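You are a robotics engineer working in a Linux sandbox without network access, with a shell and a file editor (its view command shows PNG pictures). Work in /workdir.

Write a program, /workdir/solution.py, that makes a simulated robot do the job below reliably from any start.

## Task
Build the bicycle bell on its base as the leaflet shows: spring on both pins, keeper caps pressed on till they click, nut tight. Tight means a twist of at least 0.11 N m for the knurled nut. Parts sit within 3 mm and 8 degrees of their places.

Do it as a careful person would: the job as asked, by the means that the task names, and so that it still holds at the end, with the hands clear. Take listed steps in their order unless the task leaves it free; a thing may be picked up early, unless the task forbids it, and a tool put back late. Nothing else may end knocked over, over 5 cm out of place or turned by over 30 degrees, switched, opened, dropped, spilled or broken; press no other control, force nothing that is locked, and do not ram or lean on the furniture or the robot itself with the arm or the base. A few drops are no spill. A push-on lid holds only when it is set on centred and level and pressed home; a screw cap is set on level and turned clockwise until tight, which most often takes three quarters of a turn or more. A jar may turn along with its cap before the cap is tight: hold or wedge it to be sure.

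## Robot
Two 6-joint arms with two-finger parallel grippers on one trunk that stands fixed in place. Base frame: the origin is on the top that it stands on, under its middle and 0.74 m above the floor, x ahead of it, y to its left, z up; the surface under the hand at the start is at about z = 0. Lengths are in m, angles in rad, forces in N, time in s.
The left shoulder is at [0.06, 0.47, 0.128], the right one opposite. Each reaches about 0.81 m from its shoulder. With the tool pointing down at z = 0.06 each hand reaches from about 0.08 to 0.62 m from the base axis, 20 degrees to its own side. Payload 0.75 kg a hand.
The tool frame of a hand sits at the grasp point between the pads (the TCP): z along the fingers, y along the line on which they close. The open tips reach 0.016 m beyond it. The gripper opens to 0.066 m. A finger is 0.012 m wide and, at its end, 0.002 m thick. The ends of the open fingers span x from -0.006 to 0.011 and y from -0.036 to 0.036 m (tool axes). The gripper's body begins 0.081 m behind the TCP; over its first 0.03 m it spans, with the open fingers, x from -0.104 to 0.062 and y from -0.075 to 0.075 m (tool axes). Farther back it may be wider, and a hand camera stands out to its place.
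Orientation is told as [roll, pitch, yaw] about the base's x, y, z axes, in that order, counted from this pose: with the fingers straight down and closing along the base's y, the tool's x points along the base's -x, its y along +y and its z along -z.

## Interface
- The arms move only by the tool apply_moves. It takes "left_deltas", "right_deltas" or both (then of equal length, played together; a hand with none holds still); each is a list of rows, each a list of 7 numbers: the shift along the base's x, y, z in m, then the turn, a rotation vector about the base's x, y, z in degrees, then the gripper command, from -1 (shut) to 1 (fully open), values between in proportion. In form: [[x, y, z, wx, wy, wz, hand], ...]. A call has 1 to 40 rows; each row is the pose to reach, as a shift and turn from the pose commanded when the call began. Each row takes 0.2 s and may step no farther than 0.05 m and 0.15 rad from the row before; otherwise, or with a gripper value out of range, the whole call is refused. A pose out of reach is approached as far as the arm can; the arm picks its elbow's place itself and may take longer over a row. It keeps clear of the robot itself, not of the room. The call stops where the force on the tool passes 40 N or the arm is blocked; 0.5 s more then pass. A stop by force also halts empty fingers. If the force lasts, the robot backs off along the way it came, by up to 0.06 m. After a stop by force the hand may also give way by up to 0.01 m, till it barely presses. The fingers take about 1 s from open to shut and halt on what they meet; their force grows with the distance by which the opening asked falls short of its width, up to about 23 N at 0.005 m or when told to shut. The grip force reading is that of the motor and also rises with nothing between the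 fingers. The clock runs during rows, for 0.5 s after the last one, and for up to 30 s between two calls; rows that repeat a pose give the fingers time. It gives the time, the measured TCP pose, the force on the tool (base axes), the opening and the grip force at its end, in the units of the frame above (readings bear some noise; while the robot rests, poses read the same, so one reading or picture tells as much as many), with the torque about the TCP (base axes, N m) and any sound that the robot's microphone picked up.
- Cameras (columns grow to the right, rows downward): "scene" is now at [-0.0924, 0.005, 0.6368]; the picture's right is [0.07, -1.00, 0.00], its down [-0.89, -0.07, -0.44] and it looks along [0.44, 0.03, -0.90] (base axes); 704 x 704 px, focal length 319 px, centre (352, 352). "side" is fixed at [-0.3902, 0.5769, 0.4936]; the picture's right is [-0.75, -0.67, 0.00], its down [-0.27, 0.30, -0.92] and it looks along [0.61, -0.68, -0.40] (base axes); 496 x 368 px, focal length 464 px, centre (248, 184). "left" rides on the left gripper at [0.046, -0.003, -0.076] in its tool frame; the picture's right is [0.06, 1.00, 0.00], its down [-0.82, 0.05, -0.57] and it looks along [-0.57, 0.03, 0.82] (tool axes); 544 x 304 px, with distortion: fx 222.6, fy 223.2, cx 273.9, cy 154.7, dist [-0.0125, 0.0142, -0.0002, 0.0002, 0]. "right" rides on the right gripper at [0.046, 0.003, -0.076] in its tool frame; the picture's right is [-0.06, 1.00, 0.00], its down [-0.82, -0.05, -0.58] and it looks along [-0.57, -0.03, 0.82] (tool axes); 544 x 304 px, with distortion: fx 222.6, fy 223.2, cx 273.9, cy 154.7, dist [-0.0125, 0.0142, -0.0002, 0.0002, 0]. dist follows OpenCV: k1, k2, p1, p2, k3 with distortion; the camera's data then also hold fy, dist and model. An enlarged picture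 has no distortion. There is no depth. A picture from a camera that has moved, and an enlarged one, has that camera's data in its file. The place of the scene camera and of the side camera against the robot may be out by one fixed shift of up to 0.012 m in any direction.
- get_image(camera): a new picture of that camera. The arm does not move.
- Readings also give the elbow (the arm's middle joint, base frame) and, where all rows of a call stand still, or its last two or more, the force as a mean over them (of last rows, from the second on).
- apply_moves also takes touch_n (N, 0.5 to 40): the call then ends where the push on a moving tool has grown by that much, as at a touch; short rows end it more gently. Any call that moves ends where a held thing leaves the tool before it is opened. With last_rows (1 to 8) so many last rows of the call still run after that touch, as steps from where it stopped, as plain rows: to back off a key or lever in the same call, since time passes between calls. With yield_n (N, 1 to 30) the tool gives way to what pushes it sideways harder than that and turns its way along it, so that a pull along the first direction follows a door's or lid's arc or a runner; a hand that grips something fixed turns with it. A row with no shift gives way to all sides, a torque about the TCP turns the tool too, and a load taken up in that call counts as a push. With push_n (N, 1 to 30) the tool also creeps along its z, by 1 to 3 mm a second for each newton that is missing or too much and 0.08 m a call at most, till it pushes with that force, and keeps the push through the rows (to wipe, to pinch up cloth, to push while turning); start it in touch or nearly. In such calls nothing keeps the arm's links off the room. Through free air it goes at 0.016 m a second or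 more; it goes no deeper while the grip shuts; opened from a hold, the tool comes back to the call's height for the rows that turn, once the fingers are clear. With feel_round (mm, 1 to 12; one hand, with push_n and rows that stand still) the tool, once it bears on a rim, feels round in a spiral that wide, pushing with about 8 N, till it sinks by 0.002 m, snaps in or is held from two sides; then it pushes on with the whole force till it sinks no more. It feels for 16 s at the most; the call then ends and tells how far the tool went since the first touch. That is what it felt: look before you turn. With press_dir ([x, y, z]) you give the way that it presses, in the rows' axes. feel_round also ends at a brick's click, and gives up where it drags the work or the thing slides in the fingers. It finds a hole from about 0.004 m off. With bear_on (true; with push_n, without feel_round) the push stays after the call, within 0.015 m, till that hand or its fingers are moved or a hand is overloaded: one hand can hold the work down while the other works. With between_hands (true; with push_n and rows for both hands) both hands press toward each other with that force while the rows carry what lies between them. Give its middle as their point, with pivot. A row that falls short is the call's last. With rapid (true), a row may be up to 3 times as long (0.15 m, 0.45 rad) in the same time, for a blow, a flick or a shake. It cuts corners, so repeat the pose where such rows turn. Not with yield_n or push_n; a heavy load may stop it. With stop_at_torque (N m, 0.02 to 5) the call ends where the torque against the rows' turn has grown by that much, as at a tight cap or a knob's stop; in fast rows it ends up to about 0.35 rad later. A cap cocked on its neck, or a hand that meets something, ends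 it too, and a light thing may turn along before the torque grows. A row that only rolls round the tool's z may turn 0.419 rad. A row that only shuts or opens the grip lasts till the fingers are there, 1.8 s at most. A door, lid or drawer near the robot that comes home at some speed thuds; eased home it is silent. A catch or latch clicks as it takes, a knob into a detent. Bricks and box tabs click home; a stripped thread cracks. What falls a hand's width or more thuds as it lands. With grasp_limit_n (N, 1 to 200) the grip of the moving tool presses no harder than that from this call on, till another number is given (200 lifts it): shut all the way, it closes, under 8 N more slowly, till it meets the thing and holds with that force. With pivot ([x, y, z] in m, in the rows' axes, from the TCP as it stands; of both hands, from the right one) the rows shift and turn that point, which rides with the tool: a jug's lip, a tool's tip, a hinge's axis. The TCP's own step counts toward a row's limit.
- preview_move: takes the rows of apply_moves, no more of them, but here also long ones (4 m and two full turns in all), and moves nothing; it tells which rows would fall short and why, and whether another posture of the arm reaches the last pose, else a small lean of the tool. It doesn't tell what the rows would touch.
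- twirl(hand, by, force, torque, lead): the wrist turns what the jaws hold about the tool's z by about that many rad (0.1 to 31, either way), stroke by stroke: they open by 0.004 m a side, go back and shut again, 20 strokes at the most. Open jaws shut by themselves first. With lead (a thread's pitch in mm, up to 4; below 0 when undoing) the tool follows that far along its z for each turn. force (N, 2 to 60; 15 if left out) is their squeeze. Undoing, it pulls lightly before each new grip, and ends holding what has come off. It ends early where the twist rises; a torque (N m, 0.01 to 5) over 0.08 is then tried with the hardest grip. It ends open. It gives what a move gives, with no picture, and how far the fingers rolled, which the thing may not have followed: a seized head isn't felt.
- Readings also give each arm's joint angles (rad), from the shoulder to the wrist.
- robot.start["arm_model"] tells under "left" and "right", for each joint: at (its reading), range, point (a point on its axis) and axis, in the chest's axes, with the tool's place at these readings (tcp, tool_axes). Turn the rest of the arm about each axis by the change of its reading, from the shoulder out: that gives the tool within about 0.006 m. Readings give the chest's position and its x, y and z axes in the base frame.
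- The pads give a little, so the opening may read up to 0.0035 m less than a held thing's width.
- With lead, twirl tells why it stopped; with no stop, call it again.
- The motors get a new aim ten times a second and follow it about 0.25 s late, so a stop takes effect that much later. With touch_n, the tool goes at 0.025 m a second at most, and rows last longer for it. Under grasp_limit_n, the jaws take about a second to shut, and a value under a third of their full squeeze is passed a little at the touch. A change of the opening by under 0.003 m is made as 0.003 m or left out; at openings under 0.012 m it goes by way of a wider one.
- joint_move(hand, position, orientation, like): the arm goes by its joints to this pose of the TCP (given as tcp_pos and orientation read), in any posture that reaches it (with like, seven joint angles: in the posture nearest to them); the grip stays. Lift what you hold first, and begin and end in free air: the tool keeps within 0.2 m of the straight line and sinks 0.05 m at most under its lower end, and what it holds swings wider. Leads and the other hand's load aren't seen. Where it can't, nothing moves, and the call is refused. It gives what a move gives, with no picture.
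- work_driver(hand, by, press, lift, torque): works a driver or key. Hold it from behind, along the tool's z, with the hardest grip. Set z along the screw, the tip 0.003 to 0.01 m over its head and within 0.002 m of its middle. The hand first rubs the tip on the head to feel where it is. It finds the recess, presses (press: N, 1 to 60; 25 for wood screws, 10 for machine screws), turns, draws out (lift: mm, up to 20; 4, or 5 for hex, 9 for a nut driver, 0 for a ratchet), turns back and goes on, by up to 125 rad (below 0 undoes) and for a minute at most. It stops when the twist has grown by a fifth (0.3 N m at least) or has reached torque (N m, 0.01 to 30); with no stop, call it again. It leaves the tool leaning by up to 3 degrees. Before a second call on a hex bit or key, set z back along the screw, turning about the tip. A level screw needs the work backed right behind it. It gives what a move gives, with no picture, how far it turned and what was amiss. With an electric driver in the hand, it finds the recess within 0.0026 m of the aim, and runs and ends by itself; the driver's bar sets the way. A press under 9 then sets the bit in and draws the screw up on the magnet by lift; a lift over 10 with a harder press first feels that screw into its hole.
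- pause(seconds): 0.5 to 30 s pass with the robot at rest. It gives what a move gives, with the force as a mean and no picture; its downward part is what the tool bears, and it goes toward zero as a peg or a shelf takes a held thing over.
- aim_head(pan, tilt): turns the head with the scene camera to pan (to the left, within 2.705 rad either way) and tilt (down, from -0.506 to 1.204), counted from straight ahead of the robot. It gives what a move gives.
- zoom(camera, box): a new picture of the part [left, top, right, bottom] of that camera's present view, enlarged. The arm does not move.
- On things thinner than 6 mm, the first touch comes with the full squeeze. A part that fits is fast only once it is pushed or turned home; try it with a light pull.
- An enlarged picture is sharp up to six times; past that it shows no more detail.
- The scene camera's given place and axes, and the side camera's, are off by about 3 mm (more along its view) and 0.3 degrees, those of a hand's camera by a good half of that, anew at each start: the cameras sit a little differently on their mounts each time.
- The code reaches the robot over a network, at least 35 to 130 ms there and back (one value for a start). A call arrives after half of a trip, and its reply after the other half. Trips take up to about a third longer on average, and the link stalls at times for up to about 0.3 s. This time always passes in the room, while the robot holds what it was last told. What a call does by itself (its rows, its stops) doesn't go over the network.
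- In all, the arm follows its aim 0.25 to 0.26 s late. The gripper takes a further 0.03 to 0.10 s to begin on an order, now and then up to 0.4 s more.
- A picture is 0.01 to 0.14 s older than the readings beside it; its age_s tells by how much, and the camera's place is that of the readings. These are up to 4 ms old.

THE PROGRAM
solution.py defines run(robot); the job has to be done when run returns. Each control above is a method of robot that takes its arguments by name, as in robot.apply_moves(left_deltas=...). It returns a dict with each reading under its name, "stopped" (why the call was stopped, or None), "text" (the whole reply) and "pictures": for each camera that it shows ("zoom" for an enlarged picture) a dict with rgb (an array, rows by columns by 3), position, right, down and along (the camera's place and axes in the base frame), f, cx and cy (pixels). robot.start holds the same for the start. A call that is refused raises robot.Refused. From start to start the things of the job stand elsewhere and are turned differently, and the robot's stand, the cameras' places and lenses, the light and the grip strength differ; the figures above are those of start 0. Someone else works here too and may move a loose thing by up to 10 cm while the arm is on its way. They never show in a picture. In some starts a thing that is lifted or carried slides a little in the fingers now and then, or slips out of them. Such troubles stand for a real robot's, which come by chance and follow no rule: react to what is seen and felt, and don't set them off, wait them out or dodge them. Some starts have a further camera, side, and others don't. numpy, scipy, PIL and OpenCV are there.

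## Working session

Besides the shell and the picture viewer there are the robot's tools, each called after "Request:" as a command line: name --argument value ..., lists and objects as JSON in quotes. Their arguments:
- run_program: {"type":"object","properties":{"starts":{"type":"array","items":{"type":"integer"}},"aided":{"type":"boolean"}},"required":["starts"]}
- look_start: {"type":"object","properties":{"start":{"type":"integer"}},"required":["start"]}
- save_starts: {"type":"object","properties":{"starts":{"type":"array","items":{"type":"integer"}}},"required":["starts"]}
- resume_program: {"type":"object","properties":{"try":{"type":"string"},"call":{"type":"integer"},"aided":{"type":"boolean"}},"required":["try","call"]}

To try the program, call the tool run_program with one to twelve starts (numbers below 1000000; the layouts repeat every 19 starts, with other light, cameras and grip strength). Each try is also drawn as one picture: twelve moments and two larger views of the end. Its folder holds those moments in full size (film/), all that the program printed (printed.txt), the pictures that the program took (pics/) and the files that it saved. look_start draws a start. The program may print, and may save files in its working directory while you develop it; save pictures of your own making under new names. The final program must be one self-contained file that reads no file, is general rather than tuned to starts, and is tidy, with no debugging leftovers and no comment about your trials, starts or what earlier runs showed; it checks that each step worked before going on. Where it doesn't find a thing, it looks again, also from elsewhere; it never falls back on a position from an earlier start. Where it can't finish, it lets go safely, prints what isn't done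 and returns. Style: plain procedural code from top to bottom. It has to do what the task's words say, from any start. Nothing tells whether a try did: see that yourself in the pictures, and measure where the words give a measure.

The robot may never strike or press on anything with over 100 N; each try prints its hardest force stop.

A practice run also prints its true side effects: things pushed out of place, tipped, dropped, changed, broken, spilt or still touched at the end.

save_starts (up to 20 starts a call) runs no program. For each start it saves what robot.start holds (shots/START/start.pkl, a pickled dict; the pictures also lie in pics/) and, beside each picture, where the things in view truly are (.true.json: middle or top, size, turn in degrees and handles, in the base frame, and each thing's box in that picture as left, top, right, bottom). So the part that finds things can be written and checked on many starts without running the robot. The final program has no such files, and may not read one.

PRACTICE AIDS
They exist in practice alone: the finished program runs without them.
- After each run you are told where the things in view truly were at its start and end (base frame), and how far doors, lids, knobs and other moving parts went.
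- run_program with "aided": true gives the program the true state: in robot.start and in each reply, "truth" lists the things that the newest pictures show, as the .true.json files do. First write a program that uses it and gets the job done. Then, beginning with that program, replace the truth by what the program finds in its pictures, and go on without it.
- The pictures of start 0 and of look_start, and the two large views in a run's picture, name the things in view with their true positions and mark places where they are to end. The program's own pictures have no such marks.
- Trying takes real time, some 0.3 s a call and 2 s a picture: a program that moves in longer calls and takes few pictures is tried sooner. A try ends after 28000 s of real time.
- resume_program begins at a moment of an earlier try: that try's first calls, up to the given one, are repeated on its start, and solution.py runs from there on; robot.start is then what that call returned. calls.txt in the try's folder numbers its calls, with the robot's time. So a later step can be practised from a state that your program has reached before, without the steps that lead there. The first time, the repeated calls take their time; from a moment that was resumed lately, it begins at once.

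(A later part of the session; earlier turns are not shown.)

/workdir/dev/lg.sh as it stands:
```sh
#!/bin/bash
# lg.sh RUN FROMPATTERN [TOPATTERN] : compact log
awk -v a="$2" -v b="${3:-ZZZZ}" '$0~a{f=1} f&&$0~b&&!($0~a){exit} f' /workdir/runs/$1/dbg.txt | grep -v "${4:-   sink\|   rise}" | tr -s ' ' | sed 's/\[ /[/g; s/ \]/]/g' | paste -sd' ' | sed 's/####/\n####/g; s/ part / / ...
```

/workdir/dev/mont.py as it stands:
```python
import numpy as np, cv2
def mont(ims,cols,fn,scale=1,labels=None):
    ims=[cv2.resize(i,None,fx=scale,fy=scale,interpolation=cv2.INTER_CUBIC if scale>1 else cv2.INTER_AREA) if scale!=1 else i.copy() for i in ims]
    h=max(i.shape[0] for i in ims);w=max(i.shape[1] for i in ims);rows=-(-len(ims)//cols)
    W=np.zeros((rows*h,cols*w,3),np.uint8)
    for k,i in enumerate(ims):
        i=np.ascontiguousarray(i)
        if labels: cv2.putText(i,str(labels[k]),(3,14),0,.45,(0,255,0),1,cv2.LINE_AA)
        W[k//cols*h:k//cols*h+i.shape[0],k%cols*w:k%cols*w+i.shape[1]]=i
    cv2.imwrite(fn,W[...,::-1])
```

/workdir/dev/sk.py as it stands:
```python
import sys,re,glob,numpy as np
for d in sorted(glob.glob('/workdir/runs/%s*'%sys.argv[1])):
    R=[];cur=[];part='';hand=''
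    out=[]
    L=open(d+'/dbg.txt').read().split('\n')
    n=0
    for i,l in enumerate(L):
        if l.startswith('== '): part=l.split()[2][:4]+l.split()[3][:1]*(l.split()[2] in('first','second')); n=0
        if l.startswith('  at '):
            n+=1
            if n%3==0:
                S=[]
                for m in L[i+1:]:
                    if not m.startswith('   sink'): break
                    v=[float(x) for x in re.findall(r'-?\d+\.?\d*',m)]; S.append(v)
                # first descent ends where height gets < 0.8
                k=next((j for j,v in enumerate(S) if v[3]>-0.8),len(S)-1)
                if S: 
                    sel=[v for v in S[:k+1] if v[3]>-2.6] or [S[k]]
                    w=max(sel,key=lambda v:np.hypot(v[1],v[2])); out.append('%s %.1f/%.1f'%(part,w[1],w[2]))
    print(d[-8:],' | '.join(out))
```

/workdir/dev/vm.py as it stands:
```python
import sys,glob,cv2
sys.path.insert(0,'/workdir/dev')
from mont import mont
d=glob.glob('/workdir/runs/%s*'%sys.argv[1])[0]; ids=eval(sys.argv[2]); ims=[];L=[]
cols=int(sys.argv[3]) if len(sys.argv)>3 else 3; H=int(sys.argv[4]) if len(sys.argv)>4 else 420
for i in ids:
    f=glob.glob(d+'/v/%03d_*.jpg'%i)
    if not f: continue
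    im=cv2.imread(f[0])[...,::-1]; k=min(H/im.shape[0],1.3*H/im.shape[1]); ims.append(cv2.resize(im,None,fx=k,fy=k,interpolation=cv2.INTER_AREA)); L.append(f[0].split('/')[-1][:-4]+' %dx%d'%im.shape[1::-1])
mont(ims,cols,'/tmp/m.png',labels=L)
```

Request:
run_program --starts '[8,17,4,9,1,7]' --aided true

```text
start 8: the program ran to its end; ended at 880 s after 903 calls; force stops 0; side effects: none; picture: runs/023_start8/film.png
truly, at the start (base frame, m): thumb lever middle [0.206, -0.214, 0.032], turned 86.0 degrees; return spring middle [0.205, -0.117, 0.025], turned 86.0 degrees; step gear middle [0.293, -0.227, 0.027], turned 86.0 degrees; bell rotor middle [0.312, -0.09, 0.027], turned 136.0 degrees; striker ring middle [0.239, 0.114, 0.025], turned 75.0 degrees; striker ring middle [0.253, 0.167, 0.025], turned 75.0 degrees; bell dome middle [0.343, 0.182, 0.018], turned -159.0 degrees; keeper cap middle [0.266, 0.215, 0.024], turned 75.0 degrees; keeper cap middle [0.278, 0.259, 0.024], turned 75.0 degrees; knurled nut middle [0.066, -0.037, 0.007], turned -174.0 degrees; gear board middle [0.247, -0.169, 0.016], turned 86.0 degrees; dome board middle [0.204, 0.196, 0.013], turned 75.0 degrees
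truly, at the end (base frame, m): thumb lever middle [0.139, -0.071, 0.087], turned 89.0 degrees; return spring middle [0.149, -0.04, 0.081], turned -94.0 degrees; step gear middle [0.11, -0.04, 0.082], turned 66.0 degrees; bell rotor middle [0.13, -0.04, 0.091], turned 88.0 degrees; striker ring middle [0.129, -0.061, 0.093], turned -108.0 degrees; striker ring middle [0.131, -0.02, 0.093], turned 20.0 degrees; bell dome middle [0.13, -0.04, 0.106], turned -92.0 degrees; keeper cap middle [0.129, -0.061, 0.1], turned -154.0 degrees; keeper cap middle [0.131, -0.019, 0.1], turned 47.0 degrees; knurled nut middle [0.066, -0.037, 0.007], turned -174.0 degrees; dome board middle [0.204, 0.196, 0.013], turned 75.0 degrees; gear board middle [0.247, -0.17, 0.016], turned 86.0 degrees
Trouble with the second cap: it did not click
Trouble with the nut: what was taken for it is something else
Trouble with the nut: no hand can take it
Trouble with the nut: no hand can take it
Trouble with the nut: no hand can take it
Trouble with the nut: no hand can take it
Trouble with the nut: no hand can take it
Trouble with the nut: no hand can take it
Trouble with the nut: no hand can take it
Stopped: the nut could not be fitted
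Not fitted: nut
time 798

start 17: the program ran to its end; ended at 1311 s after 1255 calls; force stops 1, the hardest at 43 N; side effects: none; picture: runs/023_start17/film.png
truly, at the start (base frame, m): thumb lever middle [0.272, 0.23, 0.032], turned -105.0 degrees; return spring middle [0.254, 0.134, 0.025], turned -105.0 degrees; step gear middle [0.189, 0.259, 0.027], turned -105.0 degrees; bell rotor middle [0.363, 0.435, 0.013], turned -142.0 degrees; striker ring middle [0.207, -0.06, 0.025], turned -107.0 degrees; striker ring middle [0.19, -0.112, 0.025], turned -107.0 degrees; bell dome middle [0.073, -0.224, 0.018], turned -124.0 degrees; keeper cap middle [0.175, -0.16, 0.024], turned -107.0 degrees; keeper cap middle [0.162, -0.203, 0.024], turned -107.0 degrees; knurled nut middle [0.353, 0.023, 0.013], turned 37.0 degrees; dome board middle [0.238, -0.143, 0.013], turned -107.0 degrees; gear board middle [0.224, 0.194, 0.016], turned -105.0 degrees; leaflet middle [0.568, 0.165, 0.133], turned -109.0 degrees
truly, at the end (base frame, m): thumb lever middle [0.311, 0.121, 0.087], turned -91.0 degrees; step gear middle [0.34, 0.09, 0.082], turned -81.0 degrees; bell rotor middle [0.32, 0.09, 0.091], turned 87.0 degrees; striker ring middle [0.321, 0.111, 0.093], turned -4.0 degrees; striker ring middle [0.319, 0.069, 0.093], turned -136.0 degrees; bell dome middle [0.32, 0.09, 0.106], turned 50.0 degrees; keeper cap middle [0.322, 0.111, 0.1], turned -109.0 degrees; keeper cap middle [0.319, 0.069, 0.1], turned 40.0 degrees; knurled nut middle [0.32, 0.09, 0.13], turned 6.0 degrees; gear board middle [0.224, 0.193, 0.016], turned -105.0 degrees; dome board middle [0.238, -0.143, 0.013], turned -107.0 degrees; leaflet middle [0.568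, 0.165, 0.133], turned -109.0 degrees
Trouble with the rotor: it was not at its place
Trouble with the first cap: stopped in row 2 (left hand): the force on the tool passed its limit at 43 N (the readings are from after the stop); the commanded pose is now the measured one
Trouble with the nut: the fingers did not get down to it
Trouble with the nut: the fingers did not get down to it
Trouble with the nut: the fingers did not get down to it
Trouble with the nut: the fingers did not get down to it
The bell is built.
time 1107

start 4: the program ran to its end; ended at 318 s after 277 calls; force stops 0; side effects: none; picture: runs/023_start4/film.png
truly, at the start (base frame, m): thumb lever middle [0.311, 0.153, 0.032], turned -85.0 degrees; return spring middle [0.327, 0.057, 0.025], turned -85.0 degrees; step gear middle [0.223, 0.152, 0.027], turned -85.0 degrees; bell rotor middle [0.161, -0.21, 0.013], turned 136.0 degrees; striker ring middle [0.294, -0.287, 0.025], turned -88.0 degrees; striker ring middle [0.296, -0.342, 0.025], turned -88.0 degrees; bell dome middle [0.411, -0.207, 0.024], turned -89.0 degrees; keeper cap middle [0.298, -0.392, 0.024], turned -88.0 degrees; keeper cap middle [0.299, -0.436, 0.024], turned -88.0 degrees; knurled nut middle [0.296, -0.225, 0.007], turned -161.0 degrees; dome board middle [0.352, -0.355, 0.013], turned -88.0 degrees; leaflet middle [0.613, -0.14, 0.133], turned -96.0 degrees
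truly, at the end (base frame, m): thumb lever middle [0.261, -0.079, 0.087], turned -89.0 degrees; return spring middle [0.178, -0.075, 0.003], turned -101.0 degrees; step gear middle [0.223, 0.152, 0.027], turned -85.0 degrees; bell rotor middle [0.161, -0.21, 0.013], turned 136.0 degrees; striker ring middle [0.294, -0.287, 0.025], turned -88.0 degrees; striker ring middle [0.296, -0.342, 0.025], turned -88.0 degrees; bell dome middle [0.411, -0.207, 0.024], turned -89.0 degrees; keeper cap middle [0.298, -0.392, 0.024], turned -88.0 degrees; keeper cap middle [0.299, -0.436, 0.024], turned -88.0 degrees; knurled nut middle [0.296, -0.225, 0.007], turned -161.0 degrees; dome board middle [0.352, -0.355, 0.013], turned -88.0 degrees; gear board middle [0.278, 0.102, 0.016], turned -85.0 degrees
Trouble with the spring: stopped in row 25 (right hand): the held thing left the tool; the commanded pose is now the measured one
Trouble with the spring: it was not at its place
Trouble with the spring: it was not at its place
Trouble with the spring: no hand can take it
Trouble with the spring: no hand can take it
Trouble with the spring: no hand can take it
Trouble with the spring: no hand can take it
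Trouble with the spring: no hand can take it
Stopped: the spring could not be fitted
Not fitted: spring, gear, rotor, first ring, second ring, first cap, second cap, dome, nut
time 304

start 9: the program ran to its end; ended at 276 s after 269 calls; force stops 0; side effects: none; picture: runs/023_start9/film.png
truly, at the start (base frame, m): thumb lever middle [0.264, 0.142, 0.032], turned -120.0 degrees; return spring middle [0.221, 0.054, 0.025], turned -120.0 degrees; step gear middle [0.192, 0.192, 0.027], turned -120.0 degrees; bell rotor middle [0.327, 0.068, 0.008], turned 86.0 degrees; striker ring middle [0.276, -0.223, 0.025], turned -84.0 degrees; striker ring middle [0.281, -0.278, 0.025], turned -84.0 degrees; bell dome middle [0.413, -0.062, 0.018], turned 169.0 degrees; keeper cap middle [0.286, -0.327, 0.024], turned -84.0 degrees; keeper cap middle [0.291, -0.372, 0.024], turned -84.0 degrees; knurled nut middle [0.174, -0.291, 0.007], turned -175.0 degrees; dome board middle [0.338, -0.287, 0.013], turned -84.0 degrees; gear board middle [0.208, 0.12, 0.016], turned -120.0 degrees; leaflet middle [0.603, -0.092, 0.133], turned -96.0 degrees
truly, at the end (base frame, m): thumb lever middle [0.261, -0.03, 0.087], turned -86.0 degrees; return spring middle [0.249, -0.061, 0.081], turned 93.0 degrees; step gear middle [0.192, 0.193, 0.027], turned -120.0 degrees; bell rotor middle [0.327, 0.068, 0.008], turned 86.0 degrees; striker ring middle [0.276, -0.223, 0.025], turned -84.0 degrees; striker ring middle [0.281, -0.278, 0.025], turned -84.0 degrees; bell dome middle [0.413, -0.062, 0.018], turned 169.0 degrees; keeper cap middle [0.286, -0.327, 0.024], turned -84.0 degrees; keeper cap middle [0.291, -0.372, 0.024], turned -84.0 degrees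; knurled nut middle [0.174, -0.291, 0.007], turned -175.0 degrees; dome board middle [0.338, -0.287, 0.013], turned -84.0 degrees; gear board middle [0.207, 0.12, 0.016], turned -120.0 degrees
Trouble with the spring: it does not sit at its place
Trouble with the spring: no hand can take it
Trouble with the spring: no hand can take it
Trouble with the spring: no hand can take it
Trouble with the spring: no hand can take it
Trouble with the spring: no hand can take it
Trouble with the spring: no hand can take it
Trouble with the spring: no hand can take it
Stopped: the spring could not be fitted
Not fitted: spring, gear, rotor, first ring, second ring, first cap, second cap, dome, nut
time 235

start 1: the program ran to its end; ended at 310 s after 290 calls; force stops 0; side effects: none; picture: runs/023_start1/film.png
truly, at the start (base frame, m): thumb lever middle [0.282, 0.262, 0.032], turned -93.0 degrees; return spring middle [0.283, 0.164, 0.025], turned -93.0 degrees; step gear middle [0.194, 0.275, 0.027], turned -93.0 degrees; bell rotor middle [0.345, 0.164, 0.014], turned 32.0 degrees; striker ring middle [0.224, -0.167, 0.025], turned -93.0 degrees; striker ring middle [0.222, -0.222, 0.025], turned -93.0 degrees; bell dome middle [0.377, 0.04, 0.021], turned -176.0 degrees; keeper cap middle [0.22, -0.272, 0.024], turned -93.0 degrees; keeper cap middle [0.218, -0.317, 0.024], turned -93.0 degrees; knurled nut middle [0.241, -0.015, 0.007], turned 176.0 degrees; gear board middle [0.241, 0.217, 0.016], turned -93.0 degrees; dome board middle [0.276, -0.24, 0.013], turned -93.0 degrees; leaflet middle [0.615, 0.144, 0.133], turned -81.0 degrees
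truly, at the end (base frame, m): thumb lever middle [0.311, 0.071, 0.087], turned -93.0 degrees; return spring middle [0.301, 0.04, 0.081], turned 86.0 degrees; step gear middle [0.194, 0.275, 0.027], turned -93.0 degrees; bell rotor middle [0.345, 0.165, 0.014], turned 31.0 degrees; striker ring middle [0.224, -0.167, 0.025], turned -93.0 degrees; striker ring middle [0.222, -0.222, 0.025], turned -93.0 degrees; bell dome middle [0.377, 0.04, 0.021], turned -176.0 degrees; keeper cap middle [0.22, -0.272, 0.024], turned -93.0 degrees; keeper cap middle [0.218, -0.317, 0.024], turned -93.0 degrees; knurled nut middle [0.241, -0.015, 0.007], turned 176.0 degrees; dome board middle [0.276, -0.24, 0.013], turned -93.0 degrees; gear board middle [0.24, 0.217, 0.016], turned -93.0 degrees
Trouble with the spring: it does not sit at its place
Trouble with the spring: no hand can take it
Trouble with the spring: no hand can take it
Trouble with the spring: no hand can take it
Trouble with the spring: no hand can take it
Trouble with the spring: no hand can take it
Trouble with the spring: no hand can take it
Trouble with the spring: no hand can take it
Stopped: the spring could not be fitted
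Not fitted: spring, gear, rotor, first ring, second ring, first cap, second cap, dome, nut
time 259

start 7: the program ran to its end; ended at 278 s after 270 calls; force stops 0; side effects: none; picture: runs/023_start7/film.png
truly, at the start (base frame, m): thumb lever middle [0.114, 0.264, 0.032], turned -81.0 degrees; return spring middle [0.137, 0.169, 0.025], turned -81.0 degrees; step gear middle [0.026, 0.257, 0.027], turned -81.0 degrees; bell rotor middle [0.104, -0.004, 0.013], turned 136.0 degrees; striker ring middle [0.148, -0.084, 0.025], turned -90.0 degrees; striker ring middle [0.148, -0.139, 0.025], turned -90.0 degrees; bell dome middle [0.242, -0.298, 0.018], turned -157.0 degrees; knurled nut middle [0.131, -0.299, 0.007], turned 143.0 degrees; leaflet middle [0.425, 0.22, 0.133], turned -80.0 degrees; dome board middle [0.203, -0.153, 0.013], turned -90.0 degrees; gear board middle [0.084, 0.211, 0.016], turned -81.0 degrees
truly, at the end (base frame, m): thumb lever middle [0.161, 0.12, 0.087], turned -86.0 degrees; return spring middle [0.151, 0.089, 0.081], turned -95.0 degrees; step gear middle [0.026, 0.257, 0.027], turned -81.0 degrees; bell rotor middle [0.104, -0.004, 0.013], turned 136.0 degrees; striker ring middle [0.148, -0.084, 0.025], turned -90.0 degrees; striker ring middle [0.148, -0.139, 0.025], turned -90.0 degrees; bell dome middle [0.242, -0.298, 0.018], turned -157.0 degrees; keeper cap middle [0.148, -0.189, 0.024], turned -90.0 degrees; knurled nut middle [0.131, -0.299, 0.007], turned 143.0 degrees; leaflet middle [0.425, 0.22, 0.133], turned -80.0 degrees; stock pack middle [0.572, -0.47, 0.03], turned -98.0 degrees; dome board middle [0.203, -0.153, 0.013], turned -90.0 degrees; gear board middle [0.084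, 0.21, 0.016], turned -81.0 degrees
Trouble with the spring: it does not sit at its place
Trouble with the spring: no hand can take it
Trouble with the spring: no hand can take it
Trouble with the spring: no hand can take it
Trouble with the spring: no hand can take it
Trouble with the spring: no hand can take it
Trouble with the spring: no hand can take it
Trouble with the spring: no hand can take it
Stopped: the spring could not be fitted
Not fitted: spring, gear, rotor, first ring, second ring, first cap, second cap, dome, nut
time 228
```

```bash
cd /workdir; for s in 9 1 7; do echo "== $s"; dev/lg.sh 023_start$s "checkpoint.*spring" "MISHAP" | cut -c1-2600; done
```

```text
== 9

#### checkpoint 116 spring t=120 == plan spring 1.24 right -12.0 travel left 0 0.02 3.0 [22.81 121.68] travel right 0.2 0.2 -1.94 [121.92 25.58] v30 spring 0.58 [2.34 2.76 3.93 0.93 1.41 -0.38] v31 spring 0.59 [-0.12 -0.03 -0.32 0.35 0.36 0.47] v32 spring 0.6 [0.19 -0.05 0.08 0.04 -0.47 0.32] shut 39.4 v33 spring 0.54 [-0.82 -2.1 0.25 -0.15 -0.37 0.25] v34 spring 0.55 [-0.13 -0.1 0.24 -0.35 -0.38 -0.1] travel right 0.2 0.2 -0.68 [21.91 14.83] v35 spring 0.31 [-1.56 -0.43 -0.04 -0.13 -0.86 -0.65] v36 spring 0.33 [-2.2 -0.33 -0.2 -0.24 -0.83 -2.41] v37 fixed 0.62 [1.44 -3.24 -1.39 -0.3 0.21 0.15] [-1.19 1.08 5.06] [3.57 -0.62 0.01] v38 fixed 0.68 [0.18 0.05 0.27 -0.01 -0.18 0.27] [-2.98 3.86 6.41] [3.5 -0.99 -0.13] v39 lever 0.68 [-0.3 0.25 -0.26 -0.67 0.22 0.08] at [-3.03 2.79 76.23 -2.69 1.21 -1.15] v40 spring 0.31 [3.94 0.01 0.08 0.21 0.22 -0.89] v41 fixed 0.61 [0.35 0.16 -0.22 0.09 0.14 0.54] [-2.83 3.9 6.21] [3.67 -0.93 -0.4] v42 lever 0.71 [-0.4 0.32 -0.38 -0.43 0.2 -0.08] at [3.48 0.81 25.77 0.33 -0.16 -1.76] v43 spring 0.32 [-0.25 0.12 0.02 0.47 0.35 0.69] v44 fixed 0.58 [0.28 0.17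 -0.1 0.02 -0.05 0.09] [-3.28 4. 6.37] [3.5 -0.92 -0.94] at [0.02 -0.62 15.15 0.54 0.4 -0.12] short 0.23 seated True [-0.02 -0.1 2.85 0.31 0.25 0.09] open False [-0. 0.5 -0.5] v45 fixed 0.62 [-0.43 -0.57 -0.11 -0.01 0.16 -0.8] [-3.53 3.88 6.49] [3.54 -0.88 -1.03] v46 fixed 0.66 [0.17 0.02 0.27 -0.1 -0.21 0.34] [-3.37 4.14 6.55] [3.41 -0.93 -0.23] v47 lever 0.71 [0.11 0.18 -0.23 -0.72 0.03 0.9] v48 spring 0.55 [-0.07 -0.3 -2.76 -0.18 0.06 -4.39] sits spring [0.83 -0.42 -2.82 -0.97 -0.18 -2.71] -3.14 0.19 TRUTH bell yaw -90.3 lever [0.261, -0.03] z[0.078, 0.095] y-86 t0; spring [0.249, -0.061] z[0.078, 0.084] y93 t0 travel right 0.04 0.04 2.36 [22.45 26.39] v49 v50 fixed 0.42 [2.2 7.86 4.97 0.79 -0.32 -0.31] [-3.2 4.09 6.36] [3.64 -0.94 -0.58] v51 fixed 0.58 [0.08 0.09 -0.11 0.26 0. -0.04] [-4.79 -2.61 1.75] [3.63 -0.09 -0.3] v52 lever 0.57 [0.1 0.15 0.08 0.12 -0.08 0.11] v53 spring 0.45 [2.95 -0.3 -3.38 -0.17 0.47 1.08] sits spring [3.53 -0.37 -3.45 2.36 -0.23 -3.31] -2.02 0.5
== 1

#### checkpoint 118 spring t=136 == plan spring 1.1 left -12.0 travel left 0.2 0.2 -4.43 [22.15 29.49] v31 spring 0.52 [-2.92 0.14 0.77 0.05 0.74 0.21] v32 spring 0.58 [0.19 0.32 0.69 0.04 1.07 0.01] v33 spring 0.56 [0.19 0. 0.04 -0.02 -0.03 0.02] shut 39.3 v34 spring 0.5 [-0.2 0.24 0.23 0.04 -1.03 -0.04] v35 spring 0.55 [0.08 0.01 -0.1 -0.38 -0.35 -0.14] travel left 0.2 0.2 -4.27 [26.1 20.96] v36 spring 0.54 [-0.34 0.37 -0.06 -0.23 -0.33 0.09] v37 fixed 0.53 [2.16 0.83 -4.96 0.14 0.21 1.26] [3.65 3.63 -2.28] [0.37 0.24 -1.91] v38 fixed 0.67 [2.07 -0.21 4.36 0.15 -0.63 -1.3] [1.18 3.59 2.59] [0.49 0.01 -3.17] v39 lever 0.68 [-0.07 0.1 0.17 -1.99 -0.92 -0.13] at [-3.72 0.92 73.07 2.75 2.14 -0.04] v40 spring 0.51 [-0.32 -0.01 0.4 0.28 0.51 -0.09] v41 fixed 0.65 [-0.14 -0.18 0.64 -0. 0.09 0.03] [0.07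 3.43 -1.48] [-0.15 0.17 -1.87] v42 lever 0.69 [-0.26 0.11 -0.2 -2.28 -0.67 0.01] at [-0.44 0.65 26.01 -0.31 0.36 -0.35] v43 spring 0.49 [0.25 -0.15 -0.39 0.28 0.07 -0.13] v44 fixed 0.63 [0.2 -0.06 -0.18 -0.03 -0.06 -0.06] [0.15 3.62 -2.15] [-0.07 0.13 -1.9] at [0.4 -0.27 15.28 -0.17 -0.42 0.17] short -0.14 seated True [-0.48 0.54 2.46 -0.15 -0.14 0.17] open False [-0.2 -0.33 0.2] v45 fixed 0.5 [-2.41 0.03 -4.95 -0.4 1.14 1.47] [-0.01 3.64 -1.95] [-0.11 0.18 -1.84] v46 fixed 0.36 [-0.16 0.18 -0.38 0.16 0.1 0.52] [0.7 3.57 2.57] [1.09 0. -3.31] v47 lever 0.53 [2.28 0.77 1.75 -0.01 -0.74 -4.72] v48 spring 0.64 [0.71 0.43 4.02 -0.31 -1.74 -1.78] sits spring [0.29 0.48 3.97 1.12 0.39 4.07] 1.44 1.76 TRUTH bell yaw -89.8 lever [0.311, 0.071] z[0.078, 0.095] y-93 t0; spring [0.301, 0.04] z[0.078, 0.084] y86 t0; dome [0.377, 0.04] z[-0.001, 0.043] y-176 t5 travel left 0.04 0.04 1.28 [23.21 29.13] v49 v50 fixed 0.48 [-2.32 0.94 5.42 -0.51 -0.9 -2.49] [0.72 3.84 2.91] [1.11 -0.19 -3.82] v51 fixed 0.64 [0.08 0.06 -0.09 0.17 0.06 0.36] [4.69 0.72 -2.06] [0.51 0.68 -1.34] v52 lever 0.59 [0.01 0.37 -0.02 -0.11 -0.64 1.9] v53 spring 0.42 [0.99 0.4 -3.2 -0.13 -0.01 4.37] sits spring [0.25 0.43 -3.24 1.72 0.37 -3.16] 2.55 0.13
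== 7

#### checkpoint 103 spring t=115 == plan spring 3.35 left 36.0 travel left 0.1 0.17 3.0 [20. 22.03] v32 spring 0.57 [-5.7 -1.86 1.96 0.07 0.55 0.02] v33 spring 0.6 [-0.01 -1.09 0.4 0.36 1.05 0.05] v34 spring 0.55 [0.08 -1.53 0.13 0.3 0.26 0.13] shut 39.4 v35 spring 0.52 [-0.01 -0.34 0.38 -0.26 0.79 -0.06] v36 spring 0.5 [0.12 0.1 0.02 0.95 2.3 0.15] travel left 0.04 0.04 1.57 [17.36 20.02] v37 spring 0.51 [-0.13 -0.07 -0.01 -0.96 -0.1 -0.04] v38 fixed 0.66 [-3.16 0.61 0.31 1.25 -0.22 0.86] [-5.53 -3.96 -1.38] [-0.58 0.33 2.34] v39 fixed 0.72 [0.02 -0.02 0.03 0.07 0.25 -0.06] [-1.94 -1.89 -1.64] [-1.08 -0.83 1.47] v40 lever 0.65 [0.2 0.16 0.06 -1.02 -1.35 0.12] at [-0.99 4.05 87.99 -1.45 0.92 0.05] v41 spring 0.56 [-0.01 0.21 -0.01 -0.38 0.03 -0.19] v42 fixed 0.73 [-0.23 -0.82 -0.16 0.07 0.05 0.09] [-2.41 -1.77 -1.79] [-0.85 -0.96 1.53] v43 lever 0.66 [0.42 0.25 -0.38 -2.16 -1. -0.17] at [0.56 1.16 23.88 -0.43 0.2 0.13] v44 spring 0.59 [-0.08 -0.18 -0.28 -0.02 0.06 -0.02] v45 fixed 0.7 [-0.18 -0.13 -0.18 -0. 0.06 -0.24] [-2.21 -0.86 -1.65] [-0.82 -1.04 1.44] at [0.83 -0.39 14.65 0.09 -0.2 0.54] short 0.61 seated True [-0.22 -0.81 3.2 0.02 0.03 0.06] open False [0.66 -0.4 0.06] v46 fixed 0.64 [0.57 1.01 0.14 -0.01 -0.18 0.41] [-2.05 -0.84 -1.5] [-0.77 -1.06 1.68] v47 fixed 0.71 [0.02 -0.01 0.08 -0.08 0.13 -0.15] [-2.39 -1.67 -1.55] [-0.94 -1.01 1.28] v48 lever 0.7 [0.24 -0.11 -0.19 -0.35 0.38 2.84] v49 spring 0.59 [0.59 -0.38 -3.71 0.04 -0.01 -2.11] sits spring [0.98 -0.42 -3.7 0.21 -0.33 -3.72] -1.34 0.04 TRUTH bell yaw -90.5 lever [0.161, 0.12] z[0.078, 0.095] y-86 t0; spring [0.151, 0.089] z[0.078, 0.085] y-95 t0 travel left 0.1 0.04 3.0 [25.35 28.1] v50 v51 fixed 0.54 [3.65 -3.43 0.62 -1.46 0.14 -0.91] [-2.59 -1.85 -1.7] [-0.8 -0.95 1.42] v52 fixed 0.68 [0.12 -0.05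 -0.39 0.18 -0.21 0.21] [-6.57 -1.71 -2.29] [-0.3 0.43 2.34] v53 lever 0.62 [0.34 -0.13 -0.16 0.08 -0.48 -0.14] v54 spring 0.56 [0.72 -0.32 -3.37 -0.23 0.07 1.36] sits spring [0.7 -0.32 -3.44 0.74 -0.32 -3.3] 0.07 0.24
```

```bash
cd /workdir; python dev/vm.py 023_start9 "[48,53,35,40]" 2 400; cp /tmp/m.png /tmp/m1.png; python dev/vm.py 023_start1 "[45,46,48,53]" 2 400; python - <<'EOF'
import cv2,numpy as np
a,b=cv2.imread('/tmp/m1.png'),cv2.imread('/tmp/m.png'); print(a.shape,b.shape); w=max(a.shape[1],b.shape[1])
cv2.imwrite('/tmp/m.png',np.vstack([np.pad(i,((0,0),(0,w-i.shape[1]),(0,0))) for i in(a,b)]))
EOF
```

```text
(586, 1040, 3) (586, 1040, 3)
```

View /tmp/m.png

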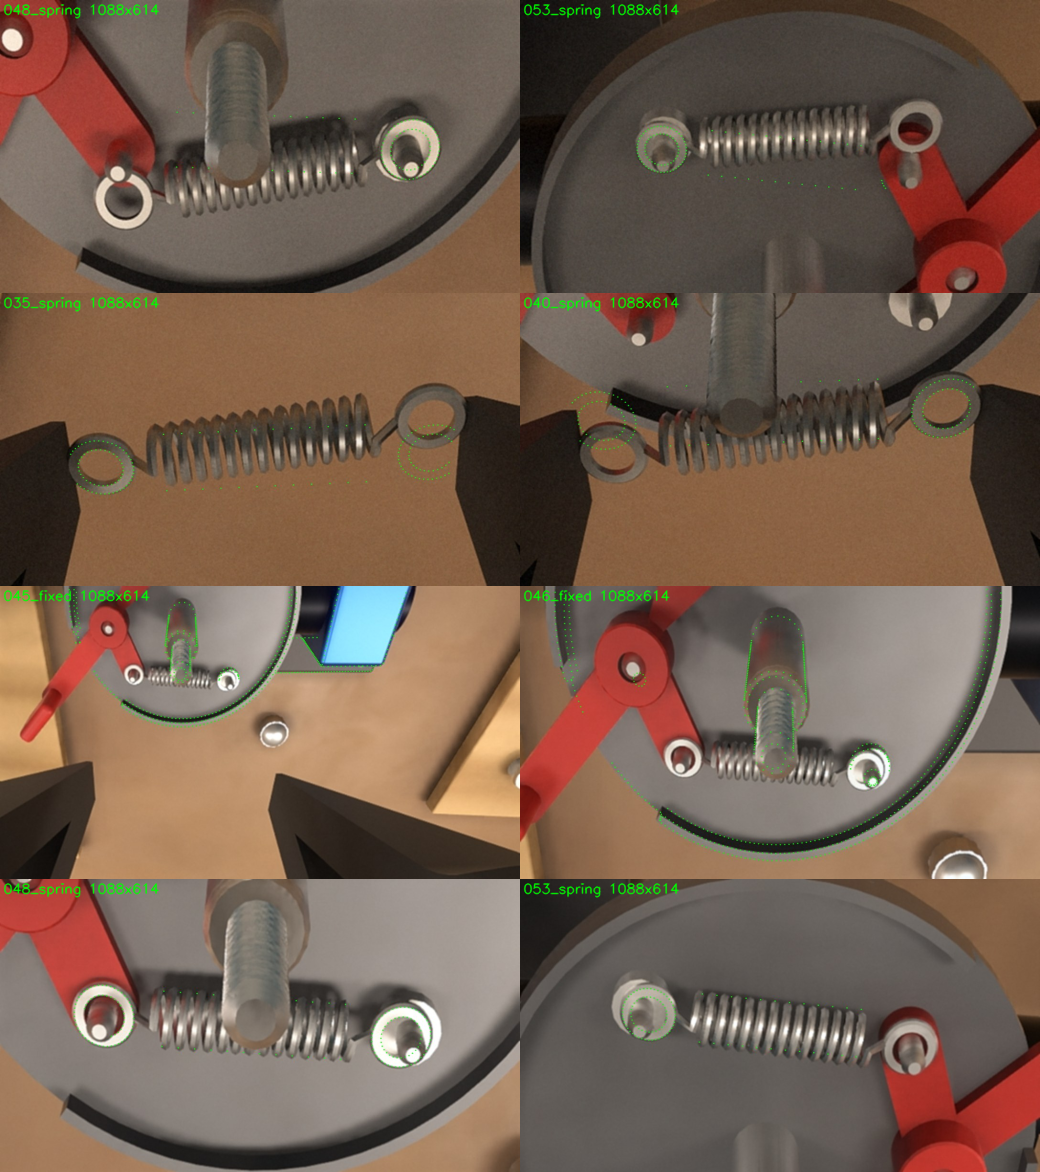

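```bash
cd /workdir; dev/lg.sh 023_start4 "checkpoint.*spring" "ZZZ" | cut -c1-1800 | head -5; echo; dev/lg.sh 023_start8 "checkpoint.*second cap" "ZZZ" | cut -c1-2500 | head -9
```

```text
#### checkpoint 126 spring t=136 == plan spring 1.35 right 24.0 travel left 0 0.02 3.0 [21.56 120.15] travel right 0 0.02 3.26 [114.98 43.26] v35 spring 0.75 [-3.16 2.94 3.23 0.34 -0.25 0.25] v36 spring 0.54 [-0.17 0.23 0.2 0.62 -0.15 0.42] v37 spring 0.44 [0.12 -0.15 0.03 0.07 -0.25 0.] shut 39.6 v38 spring 0.46 [-0.06 0.01 0.32 0.65 -1.66 -0.07] v39 spring 0.52 [-0.06 -0.1 -0.05 -0.09 -1.5 -0.13] travel right 0.04 0.1 3.0 [32.54 20.54] REPLY stopped in row 25 (right hand): the held thing left the tool; the commanded pose is now the measured one heard: thud | stopped in row 25 (right hand): the held thing left the tool; the commanded pose is now the measured one MISHAP spring stopped in row 25 (right hand): the held thing left the tool; the commanded pose is now the measured one 
#### checkpoint 165 spring t=170 travel right 0 0.02 7.49 [47.49 116.16] board 3.39 0.51 board 3.0 0.47 board 2.91 0.07 board 2.86 0.23 board 2.56 0.1 v40 identify spring scene [182.36 -76.28 1.66] 11.55 0.67 v41 identify spring scene [-55.68 512.38 3.1] 1.93 0.01 v42 identify spring scene [-60.43 413.47 2.32] 54.91 0.29 v43 identify spring scene [-62.64 -420.13 3.03] 56.28 0.59 v44 identify spring scene [-58.73 -507.13 2.4] 59.86 0.01 v45 identify spring scene [182.15 -76.24 2.06] 10.59 0.66 travel right 0.2 0.2 -1.24 [116.84 30.94] v46 v47 identify spring right [184.56 -75.52 2.01] 36.84 0.65 == relay spring 1.94 right -30.0 travel right 0.04 0.1 0.25 [34.4 37.67] v48 spring 0.27 [-3.09 1.41 -1.59 -0.31 -1.89 -0.21] MISHAP spring it was not at its place 
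#### checkpoint 196 spring t=215 travel right 0.04 0.04 0.99 [42.47 118.87] board 3.41 0.51 board 3.0 0.47 board 2.91 0.07 board 2.87 0.23 board 2.56 0.1 v49 identify spring scene [182.74 -76.36 1.24] 43.53 0.68 v50 identify spring scene [-54.86 515.76 3.51] 61.29 0.01 v51 identify spring scene [-77.36 414.44 2.38] 56.88 0.32 v52 identify spring scene [-65.39 -420.21 2.88] 56.24 0.6 v53 identify spring scene [-51.13 -526.14 3.54] 59.82 0.0 v54 identify spring scene [182.12 -76.23 2.12] 10.4 0.66 travel right 0.04 0.1 2.08 [120.15 40.55] v55 v56 identify spring right [182.16 -76.83 1.54] 37.94 0.68 == plan spring 3.12 right -36.0 travel right 0.04 0.1 0.39 [40.68 38.44] v57 spring 0.31 [-3.81 1.42 -2.07 0.3 -0.76 0.74] v58 spring 0.26 [-0.16 0.37 0.44 -0.25 -0.55 1.39] MISHAP spring it was not at its place 
#### checkpoint 236 spring t=263 travel right 0.1 0.04 4.02 [44.02 115.72] board 3.4 0.51 board 3.0 0.47 board 2.9 0.06 board 2.86 0.23 board 2.54 0.1 v59 identify spring scene [183.84 -76.68 -1.25] 42.13 0.67 v60 identify spring scene [-55.12 498.85 2.56] 59.56 0.01 v61 identify spring scene [-69.09 411.61 2.66] 54.83 0.22 v62 identify spring scene [-63.21 -420.25 2.82] 56.43 0.53 v63 identify spring scene [-62.75 -515.48 2.86] 62.06 0.01 v64 identify spring scene [182.12 -76.24 2.14] 10.71 0.66 travel right 0.04 0.1 3.0 [116.88 41.66] v65 v66 identify spring right [185.2 -77.25 3.94] 38.52 0.66 MISHAP spring no hand can take it 


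#### checkpoint 569 second cap t=485 == plan second cap 0.42 left 0.0 travel right 0 0.02 3.0 [7.24 125.35] travel left 0 0.02 8.38 [118.76 48.38] v142 second cap 0.87 [0.92 0.48 -2.37 0.65 -0.11 0.07] v143 second cap 0.86 [-0.25 0.19 0.49 0.34 0.1 0.03] v144 second cap 0.79 [0.19 -0.05 -0.03 0.05 -0.02 0.] shut 10.9 v145 second cap 0.79 [0.68 0.84 0.12 -0.19 0.32 -0.03] v146 second cap 0.77 [0.27 -0.34 -0.15 0.02 -0.05 -0.] travel left 0 0.02 2.81 [31.71 20.72] v147 second cap 0.62 [-0.18 0.45 0.12 0.01 -0.02 0.01] v148 fixed 0.53 [0.72 0.22 0.66 -0.19 -0.37 0.39] [0.6 -0.25 0.45] [0.61 -0.6 -2.71] v149 fixed 0.63 [-0. -0.05 -0.48 -0.26 0.11 -0.36] [0.71 -0.84 -0.13] [0.27 -0.37 -3.09] v150 rotor 0.62 [-0.08 0.38 -0.31 0.37 -0.02 -0.19] at [-1.58 0.79 75.09 0.81 1.3 0.2] v151 second cap 0.68 [0.17 -0.52 0.12 -0.24 0.07 0.] v152 fixed 0.56 [-0.34 -0.63 0.21 0.2 -0.2 0.02] [0.38 -1.3 0.43] [0.41 -0.12 -2.74] v153 rotor 0.63 [-0.02 -0.05 -0.56 -0.06 0.11 0.08] at [0.6 0.95 26.58 -0.4 0.26 -0.32] v154 second cap 0.63 [-0.06 0.3 -0.02 0.1 -0.06 -0.02] v155 fixed 0.52 [-0.03 0.24 0.19 -0.13 -0.01 -0.14] [0.94 -0.46 0.15] [0.19 -0.29 -2.76] at [0.42 -0.38 14.72 -0.23 0.16 0.27] short 0.72 v156 second cap 0.69 [-0.03 0.17 0.06 0.18 0.02 -0.] v157 fixed 0.5 [-0.03 -0.12 0.28 -0.63 -0.02 0.53] [0.93 -0.81 0.] [0.2 -0.16 -2.62] entered [-0.6 0.29 1.18] seated True [-0.37 0.2 1.13 0.58 0.14 -0.26] open True [-0.23 0. -0.1] v158 fixed 0.52 [0.19 0.66 -0.46 0.76 0.08 0.09] [1.14 -1.06 -0.08] [0.25 0.46 -3.15] v159 fixed 0.61 [-0.21 0.18 0.06 0.12 -0.11 -0.51] [0.85 -0.58 0.16] [0.25 -0.31 -3.24] v160 rotor 0.61 [-0.13 -0.47 -0.51 1.36 0.13 1.06] v161 second cap 0.8 [-0. 0.17 1.07 0.14 -0.04 0.] sits second cap [-0. 0.17 1.07] 0 0.14 TRUTH bell yaw 89.8 lever [0.139, -0.071] z[0.078,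 0.095] y89 t0; spring [0.149, -0.04] z[0.078, 0.084] y-94 t0; gear [0.11, -0.04] z[0.078, 0.087] y66 t0; rotor [0.13, -0.04] z[0.078, 0.104] y90 t0; ring [0.13, -0.061] z[0.092, 0.095] y-105 t0; ring [0.13, -0.02] z[0.092, 0.095] y22 t0; cap [0.13, -0.061] z[0.096, 0.104] y-151 t0; cap [0.13, -0.02] z[0.097, 0.105] y46 t0 travel left 0.04 0.04 3.0 [20.68 16.97] v162 fixed 0.51 [-0.6 0.47 -0.13 0.2 0.43 -0.4] [1.08 -0.58 0.06] [0.13 -0.41 -2.73] v163 fixed 0.63 [0.07 -0.02 -0.2 -0.07 -0.4 0.24] [0.86 -0.75 0.1] [0.53 -0.66 -2.33] v164 second cap 0.63 [-0.28 -0.24 0.07 -0.18 0.1 0.] 
#### checkpoint 655 press t=549 press -3.5 [127.1 -17.5 119.2] [1.0, -7.6, 5.7] press -7.0 [127.2 -17.4 119.1] [1.4, -4.6, 8.7] press -10.5 [127.3 -17.3 118.9] [0.6, -2.4, 10.1] press -14.0 [127.4 -17.3 118.7] [0.4, -0.7, 13.5] press -17.5 [127.6 -17.1 118.6] [0.4, 1.5, 14.4] press -21.0 [127.8 -17.3 118.2] [0.4, 2.0, 16.1] press -24.5 [128. -18.2 117.8] [0.8, -2.6, 12.7] press -28.0 [128.1 -18.3 117.7] [0.4, 1.6, 17.0] press -31.5 [128.1 -18.6 117.7] [-0.1, 6.3, 22.7] press -35.0 [128.2 -18.5 117.6] [-1.9, 7.8, 24.7] press -38.32 [128.2 -18.5 117.6] [0.3, 6.4, 28.9] press -39.96 [128.3 -18.5 117.6] [0.3, 8.9, 31.0] press -41.46 [128.3 -18.5 117.5] [-0.3, 8.4, 33.3] v165 fixed 0.51 [-0.24 0.41 0.02 -0.02 0.55 -0.14] [1.77 -0.59 0.28] [0.15 -0.55 -2.56] v166 fixed 0.62 [-0.01 -0.02 -0.12 -0.06 -0.32 0.17] [1.13 -1.05 0.23] [0.7 -0.6 -2.42] v167 rotor 0.67 [0.04 -0.48 -0.02 -0.01 0.05 -2.29] v168 second cap 0.74 [-0.02 -0.02 -0.32 0.18 -0.75 0.] sits second cap [-0.02 -0.02 -0.32] 0 0.77 TRUTH bell yaw 89.8 lever [0.139, -0.071] z[0.078, 0.095] y89 t0; spring [0.149, -0.04] z[0.078, 0.084] y-94 t0; gear [0.11, -0.04] z[0.078, 0.087] y66 t0; rotor [0.13, -0.04] z[0.078, 0.104] y88 t0; ring [0.129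, -0.061] z[0.092, 0.095] y-107 t0; ring [0.131, -0.02] z[0.092, 0.095] y20 t0; cap [0.129, -0.061] z[0.096, 0.104] y-154 t0; cap [0.131, -0.019] z[0.095, 0.103] y47 t1 MISHAP second cap it did not click 
#### checkpoint 689 second cap t=586 travel left 0 0.02 3.0 [52.72 17.57] v169 fixed 0.51 [0.19 0.02 0.28 0.13 0.2 -0.19] [1.67 -1.1 0.39] [0.39 -0.5 -2.59] v170 fixed 0.63 [0.02 0.01 -0.14 -0.05 -0.34 0.23] [1.05 -0.9 0.04] [0.57 -0.66 -2.39] v171 second cap 0.67 [-0.12 -0.12 -0.22 -0.08 0.07 -0.01] 
#### checkpoint 699 press t=591 press -3.5 [128.3 -17.3 117.6] [1.4, -6.1, 3.1] press -7.0 [128.3 -17.3 117.3] [1.1, -2.2, 5.8] press -10.5 [128.6 -17.4 117.1] [0.8, -2.4, 11.8] press -14.0 [128.3 -17.1 116.8] [0.0, -2.2, 12.0] press -17.5 [128.3 -17. 116.6] [-0.1, -2.4, 15.0] press -21.0 [128.4 -17.2 116.8] [0.2, 2.8, 17.9] press -24.5 [128.4 -17. 116.7] [0.0, 2.8, 19.9] REPLY None heard: snap press -28.0 [128.4 -17.2 116.7] [-0.2, 6.5, 23.3] v172 fixed 0.5 [-0.12 0.01 0.24 0. 0.37 -0.18] [1.84 -0.87 0.46] [0.24 -0.57 -2.62] v173 fixed 0.61 [-0.02 0. -0.2 -0.1 -0.28 0.05] [1.36 -0.89 0.2] [0.61 -0.61 -2.44] v174 rotor 0.69 [-0.03 -0.46 -0.04 0.06 0.08 -0.24] v175 second cap 0.76 [0.01 -0.01 -0.01 0.07 -0.08 -0.] sits second cap [0.01 -0.01 -0.01] 0 0.11 TRUTH bell yaw 89.8 lever [0.139, -0.071] z[0.078, 0.095] y89 t0; spring [0.149, -0.04] z[0.078, 0.084] y-94 t0; gear [0.11, -0.04] z[0.078, 0.087] y66 t0; rotor [0.13, -0.04] z[0.078, 0.104] y88 t0; ring [0.129, -0.061] z[0.092, 0.095] y-108 t0; ring [0.131, -0.02] z[0.092, 0.095] y20 t0; cap [0.129, -0.061] z[0.096, 0.104] y-154 t0; cap [0.131, -0.019] z[0.096, 0.104] y47 t0 askew -1.95 
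#### checkpoint 724 dome t=623 travel left 0.04 0.04 3.0 [15.73 51.57] v176 v177 identify dome left [346.26 181.96 18.33] 0.78 0.65 == plan dome 0.18 left 0.0 travel left 0 0.02 3.0 [66.93 41.58] v178 fixed 0.54 [1.11 0.81 0.57 0.21 -0.28 0.28] [1.79 -1.02 0.44] [0.34 -0.48 -2.49] v179 fixed 0.68 [0. -0.02 -0.06 -0.17 -0.06 -0.33] [1.23 -1.41 -0.12] [0.04 -0.66 -2.77] v180 fixed 0.68 [-0.6 0.19 -0.36 -0.02 0.13 0.05] [1.35 -1.74 -0.05] [0. -0.49 -2.44] travel left 0.04 0.04 1.03 [13. 46.55] v181 dome 0.59 [-0.89 -0.02 0.52 0.81 0.11 1.4] v182 dome 0.6 [-0.23 -0.08 -0.76 -0.32 0.42 0.01] v183 dome 0.59 [0.11 0.38 0.23 0.13 0. 0.73] shut 21.8 v184 dome 0.55 [0.11 -0.4 -0.24 -0.07 0.08 2.31] v185 dome 0.6 [-0.09 -0.27 0.35 -0.27 -0.07 1.04] travel left 0.04 0.1 3.0 [16.71 33.55] v186 dome 0.55 [-0.4 -0.33 0.13 0.43 0.23 0.81] at [-0.65 1.2 86.13 2.27 -0.41 0.85] v187 dome 0.55 [0.38 0.43 -0.24 -0.01 -0.1 1.66] at [0.78 1.02 35.99 -0.21 0.03 1.61] v188 dome 0.54 [0.17 -0.18 0.22 -0.03 0.13 1.87] at [-0.23 0.08 26.93 -0.34 -0.03 1.93] short 0.46 seated True [0.54 0.25 0.85 -0.69 -0.24 0.39] open True [-0.2 -0.2 -0.8] v189 dome 0.56 [0.12 0.66 0.35 0.99 0.24 1.23] sits dome [0.12 0.66 0.35] 0 1.02 TRUTH bell yaw 89.8 lever [0.139, -0.071] z[0.078, 0.095] y89 t0; spring [0.149, -0.04] z[0.078, 0.084] y-94 t0; gear [0.11, -0.04] z[0.078, 0.087] y66 t0; rotor [0.13, -0.04] z[0.078, 0.104] y88 t0; ring [0.129, -0.061] z[0.092, 0.095] y-108 t0; ring [0.131, -0.02] z[0.092, 0.095] y20 t0; dome [0.13, -0.04] z[0.088, 0.123] y-92 t0; cap [0.129, -0.061] z[0.096, 0.104] y-154 t0; cap [0.131, -0.019] z[0.096, 0.104] y47 t0 
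#### checkpoint 814 nut t=704 travel left 0 0.02 3.39 [43.39 118.81] travel right 0.2 0.2 -7.55 [124.15 13.39] v190 v191 identify nut right [58.9 -33.31 20.9] 84.73 0.11 MISHAP nut what was taken for it is something else 
#### checkpoint 827 nut t=722 travel right 0.04 0.04 0.4 [20.19 125.26] board 3.54 0.43 board 3.99 0.52 board 3.32 0.11 board 2.88 0.05 board 2.85 0.05 travel right 0 0.02 3.89 [125.92 43.89] v192 v193 identify nut right [197.44 -129.64 11.56] 92.16 0.11 v194 identify nut right [197.11 -203.99 25.59] 6.87 0.2 v195 identify nut right [208.34 -232.14 9.32] 93.26 0.1 travel right 0 0.02 15.8 [55.8 125.26] travel left 0 0.02 14.21 [117.69 54.21] v196 v197 identify nut left [233.01 -536.83 -2.26] 8.84 0.13 v198 identify nut left [-50.54 -432.16 3.49] 6.6 0.13 travel left 0 0.02 22.21 [62.21 118.12] travel right 0 0.02 3.0 [125.02 28.06] v199 v200 identify nut right [256.07 189.42 -6.71] 5.64 0.34 v201 identify nut right [268.64 215.12 7.95] 15.03 0.13 v202 identify nut right [272.57 247.56 13.87] 12.07 0.16 v203 identify nut right [-58.25 199.73 7.89] 12.88 0.16 v204 identify nut right [-72.88 413.6 -2.36] 80.61 0.1 travel right 0 0.02 3.0 [34.6 125.26] travel left 0 0.02 21.93 [117.53 61.93] v205 v206 identify nut left [260.15 161.26 -4.99] 179.07 0.47 MISHAP nut no hand can take it 
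#### checkpoint 873 nut t=776 MISHAP nut no hand can take it 
```

```bash
cd /workdir; grep -n "checkpoint\|MISHAP\|== " runs/023_start17/dbg.txt | cut -c1-110 | paste -sd' ' | cut -c1-3000; python dev/sk.py 023
```

```text
55:#### checkpoint 64 lever t=94 56:== plan lever 0.26 left 12.0 144:#### checkpoint 133 spring t=145 145:== plan spring 1.48 left 12.0 236:#### checkpoint 204 gear t=209 237:== plan gear 0.22 left -12.0 330:#### checkpoint 278 rotor t=263 335:== plan rotor 0.04 left 0.0 346:MISHAP rotor it was not at its place 353:#### checkpoint 298 rotor t=279 366:== plan rotor 0.04 left 0.0 464:#### checkpoint 395 first ring t=357 465:== plan first ring 0.55 left 0.0 568:#### checkpoint 475 second ring t=426 569:== plan second ring 1.07 left 12.0 662:#### checkpoint 547 first cap t=499 663:== plan first cap 1.81 left 24.0 777:#### checkpoint 637 press t=571 795:MISHAP first cap stopped in row 2 (left hand): the force on the tool passed its limit at 43 N (the reading 805:#### checkpoint 659 first cap t=602 827:#### checkpoint 670 press t=608 866:#### checkpoint 691 second cap t=626 867:== plan second cap 1.21 right -24.0 1042:#### checkpoint 777 press t=694 1206:#### checkpoint 866 dome t=751 1216:== plan dome 0.99 right 24.0 1407:#### checkpoint 969 nut t=833 1415:== relay nut 1.23 right -24.0 1428:MISHAP nut the fingers did not get down to it 1441:#### checkpoint 987 nut t=860 1442:== relay nut 1.27 right -24.0 1455:MISHAP nut the fingers did not get down to it 1466:#### checkpoint 999 nut t=878 1467:== relay nut 1.3 right -24.0 1480:MISHAP nut the fingers did not get down to it 1493:#### checkpoint 1012 nut t=894 1494:== relay nut 1.52 right -24.0 1507:MISHAP nut the fingers did not get down to it 1518:#### checkpoint 1024 nut t=911 1519:== relay nut 1.51 right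 24.0 1635:#### checkpoint 1082 nut t=969 1642:== plan nut 0.04 left 0.0
3_start1 leve -0.6/0.1 | spri -0.6/0.4
_start17 leve 0.5/-0.1 | spri 0.4/-0.1 | gear 0.8/0.4 | roto 0.7/-0.3 | firsr 0.8/-0.2 | secor 0.1/-0.1 | firsc 0.2/0.4
3_start4 leve 0.2/-0.1
3_start7 leve 0.3/0.3 | spri 1.1/-0.3
3_start8 leve -0.5/-0.5 | spri -0.5/-0.2 | gear -0.4/0.4 | roto -0.4/0.5 | firsr -0.3/0.0 | secor -0.7/0.6 | firsc 0.8/0.3 | secoc 0.7/0.6 | dome -0.6/-0.1
3_start9 leve -0.7/-0.7 | spri 0.6/0.2
```

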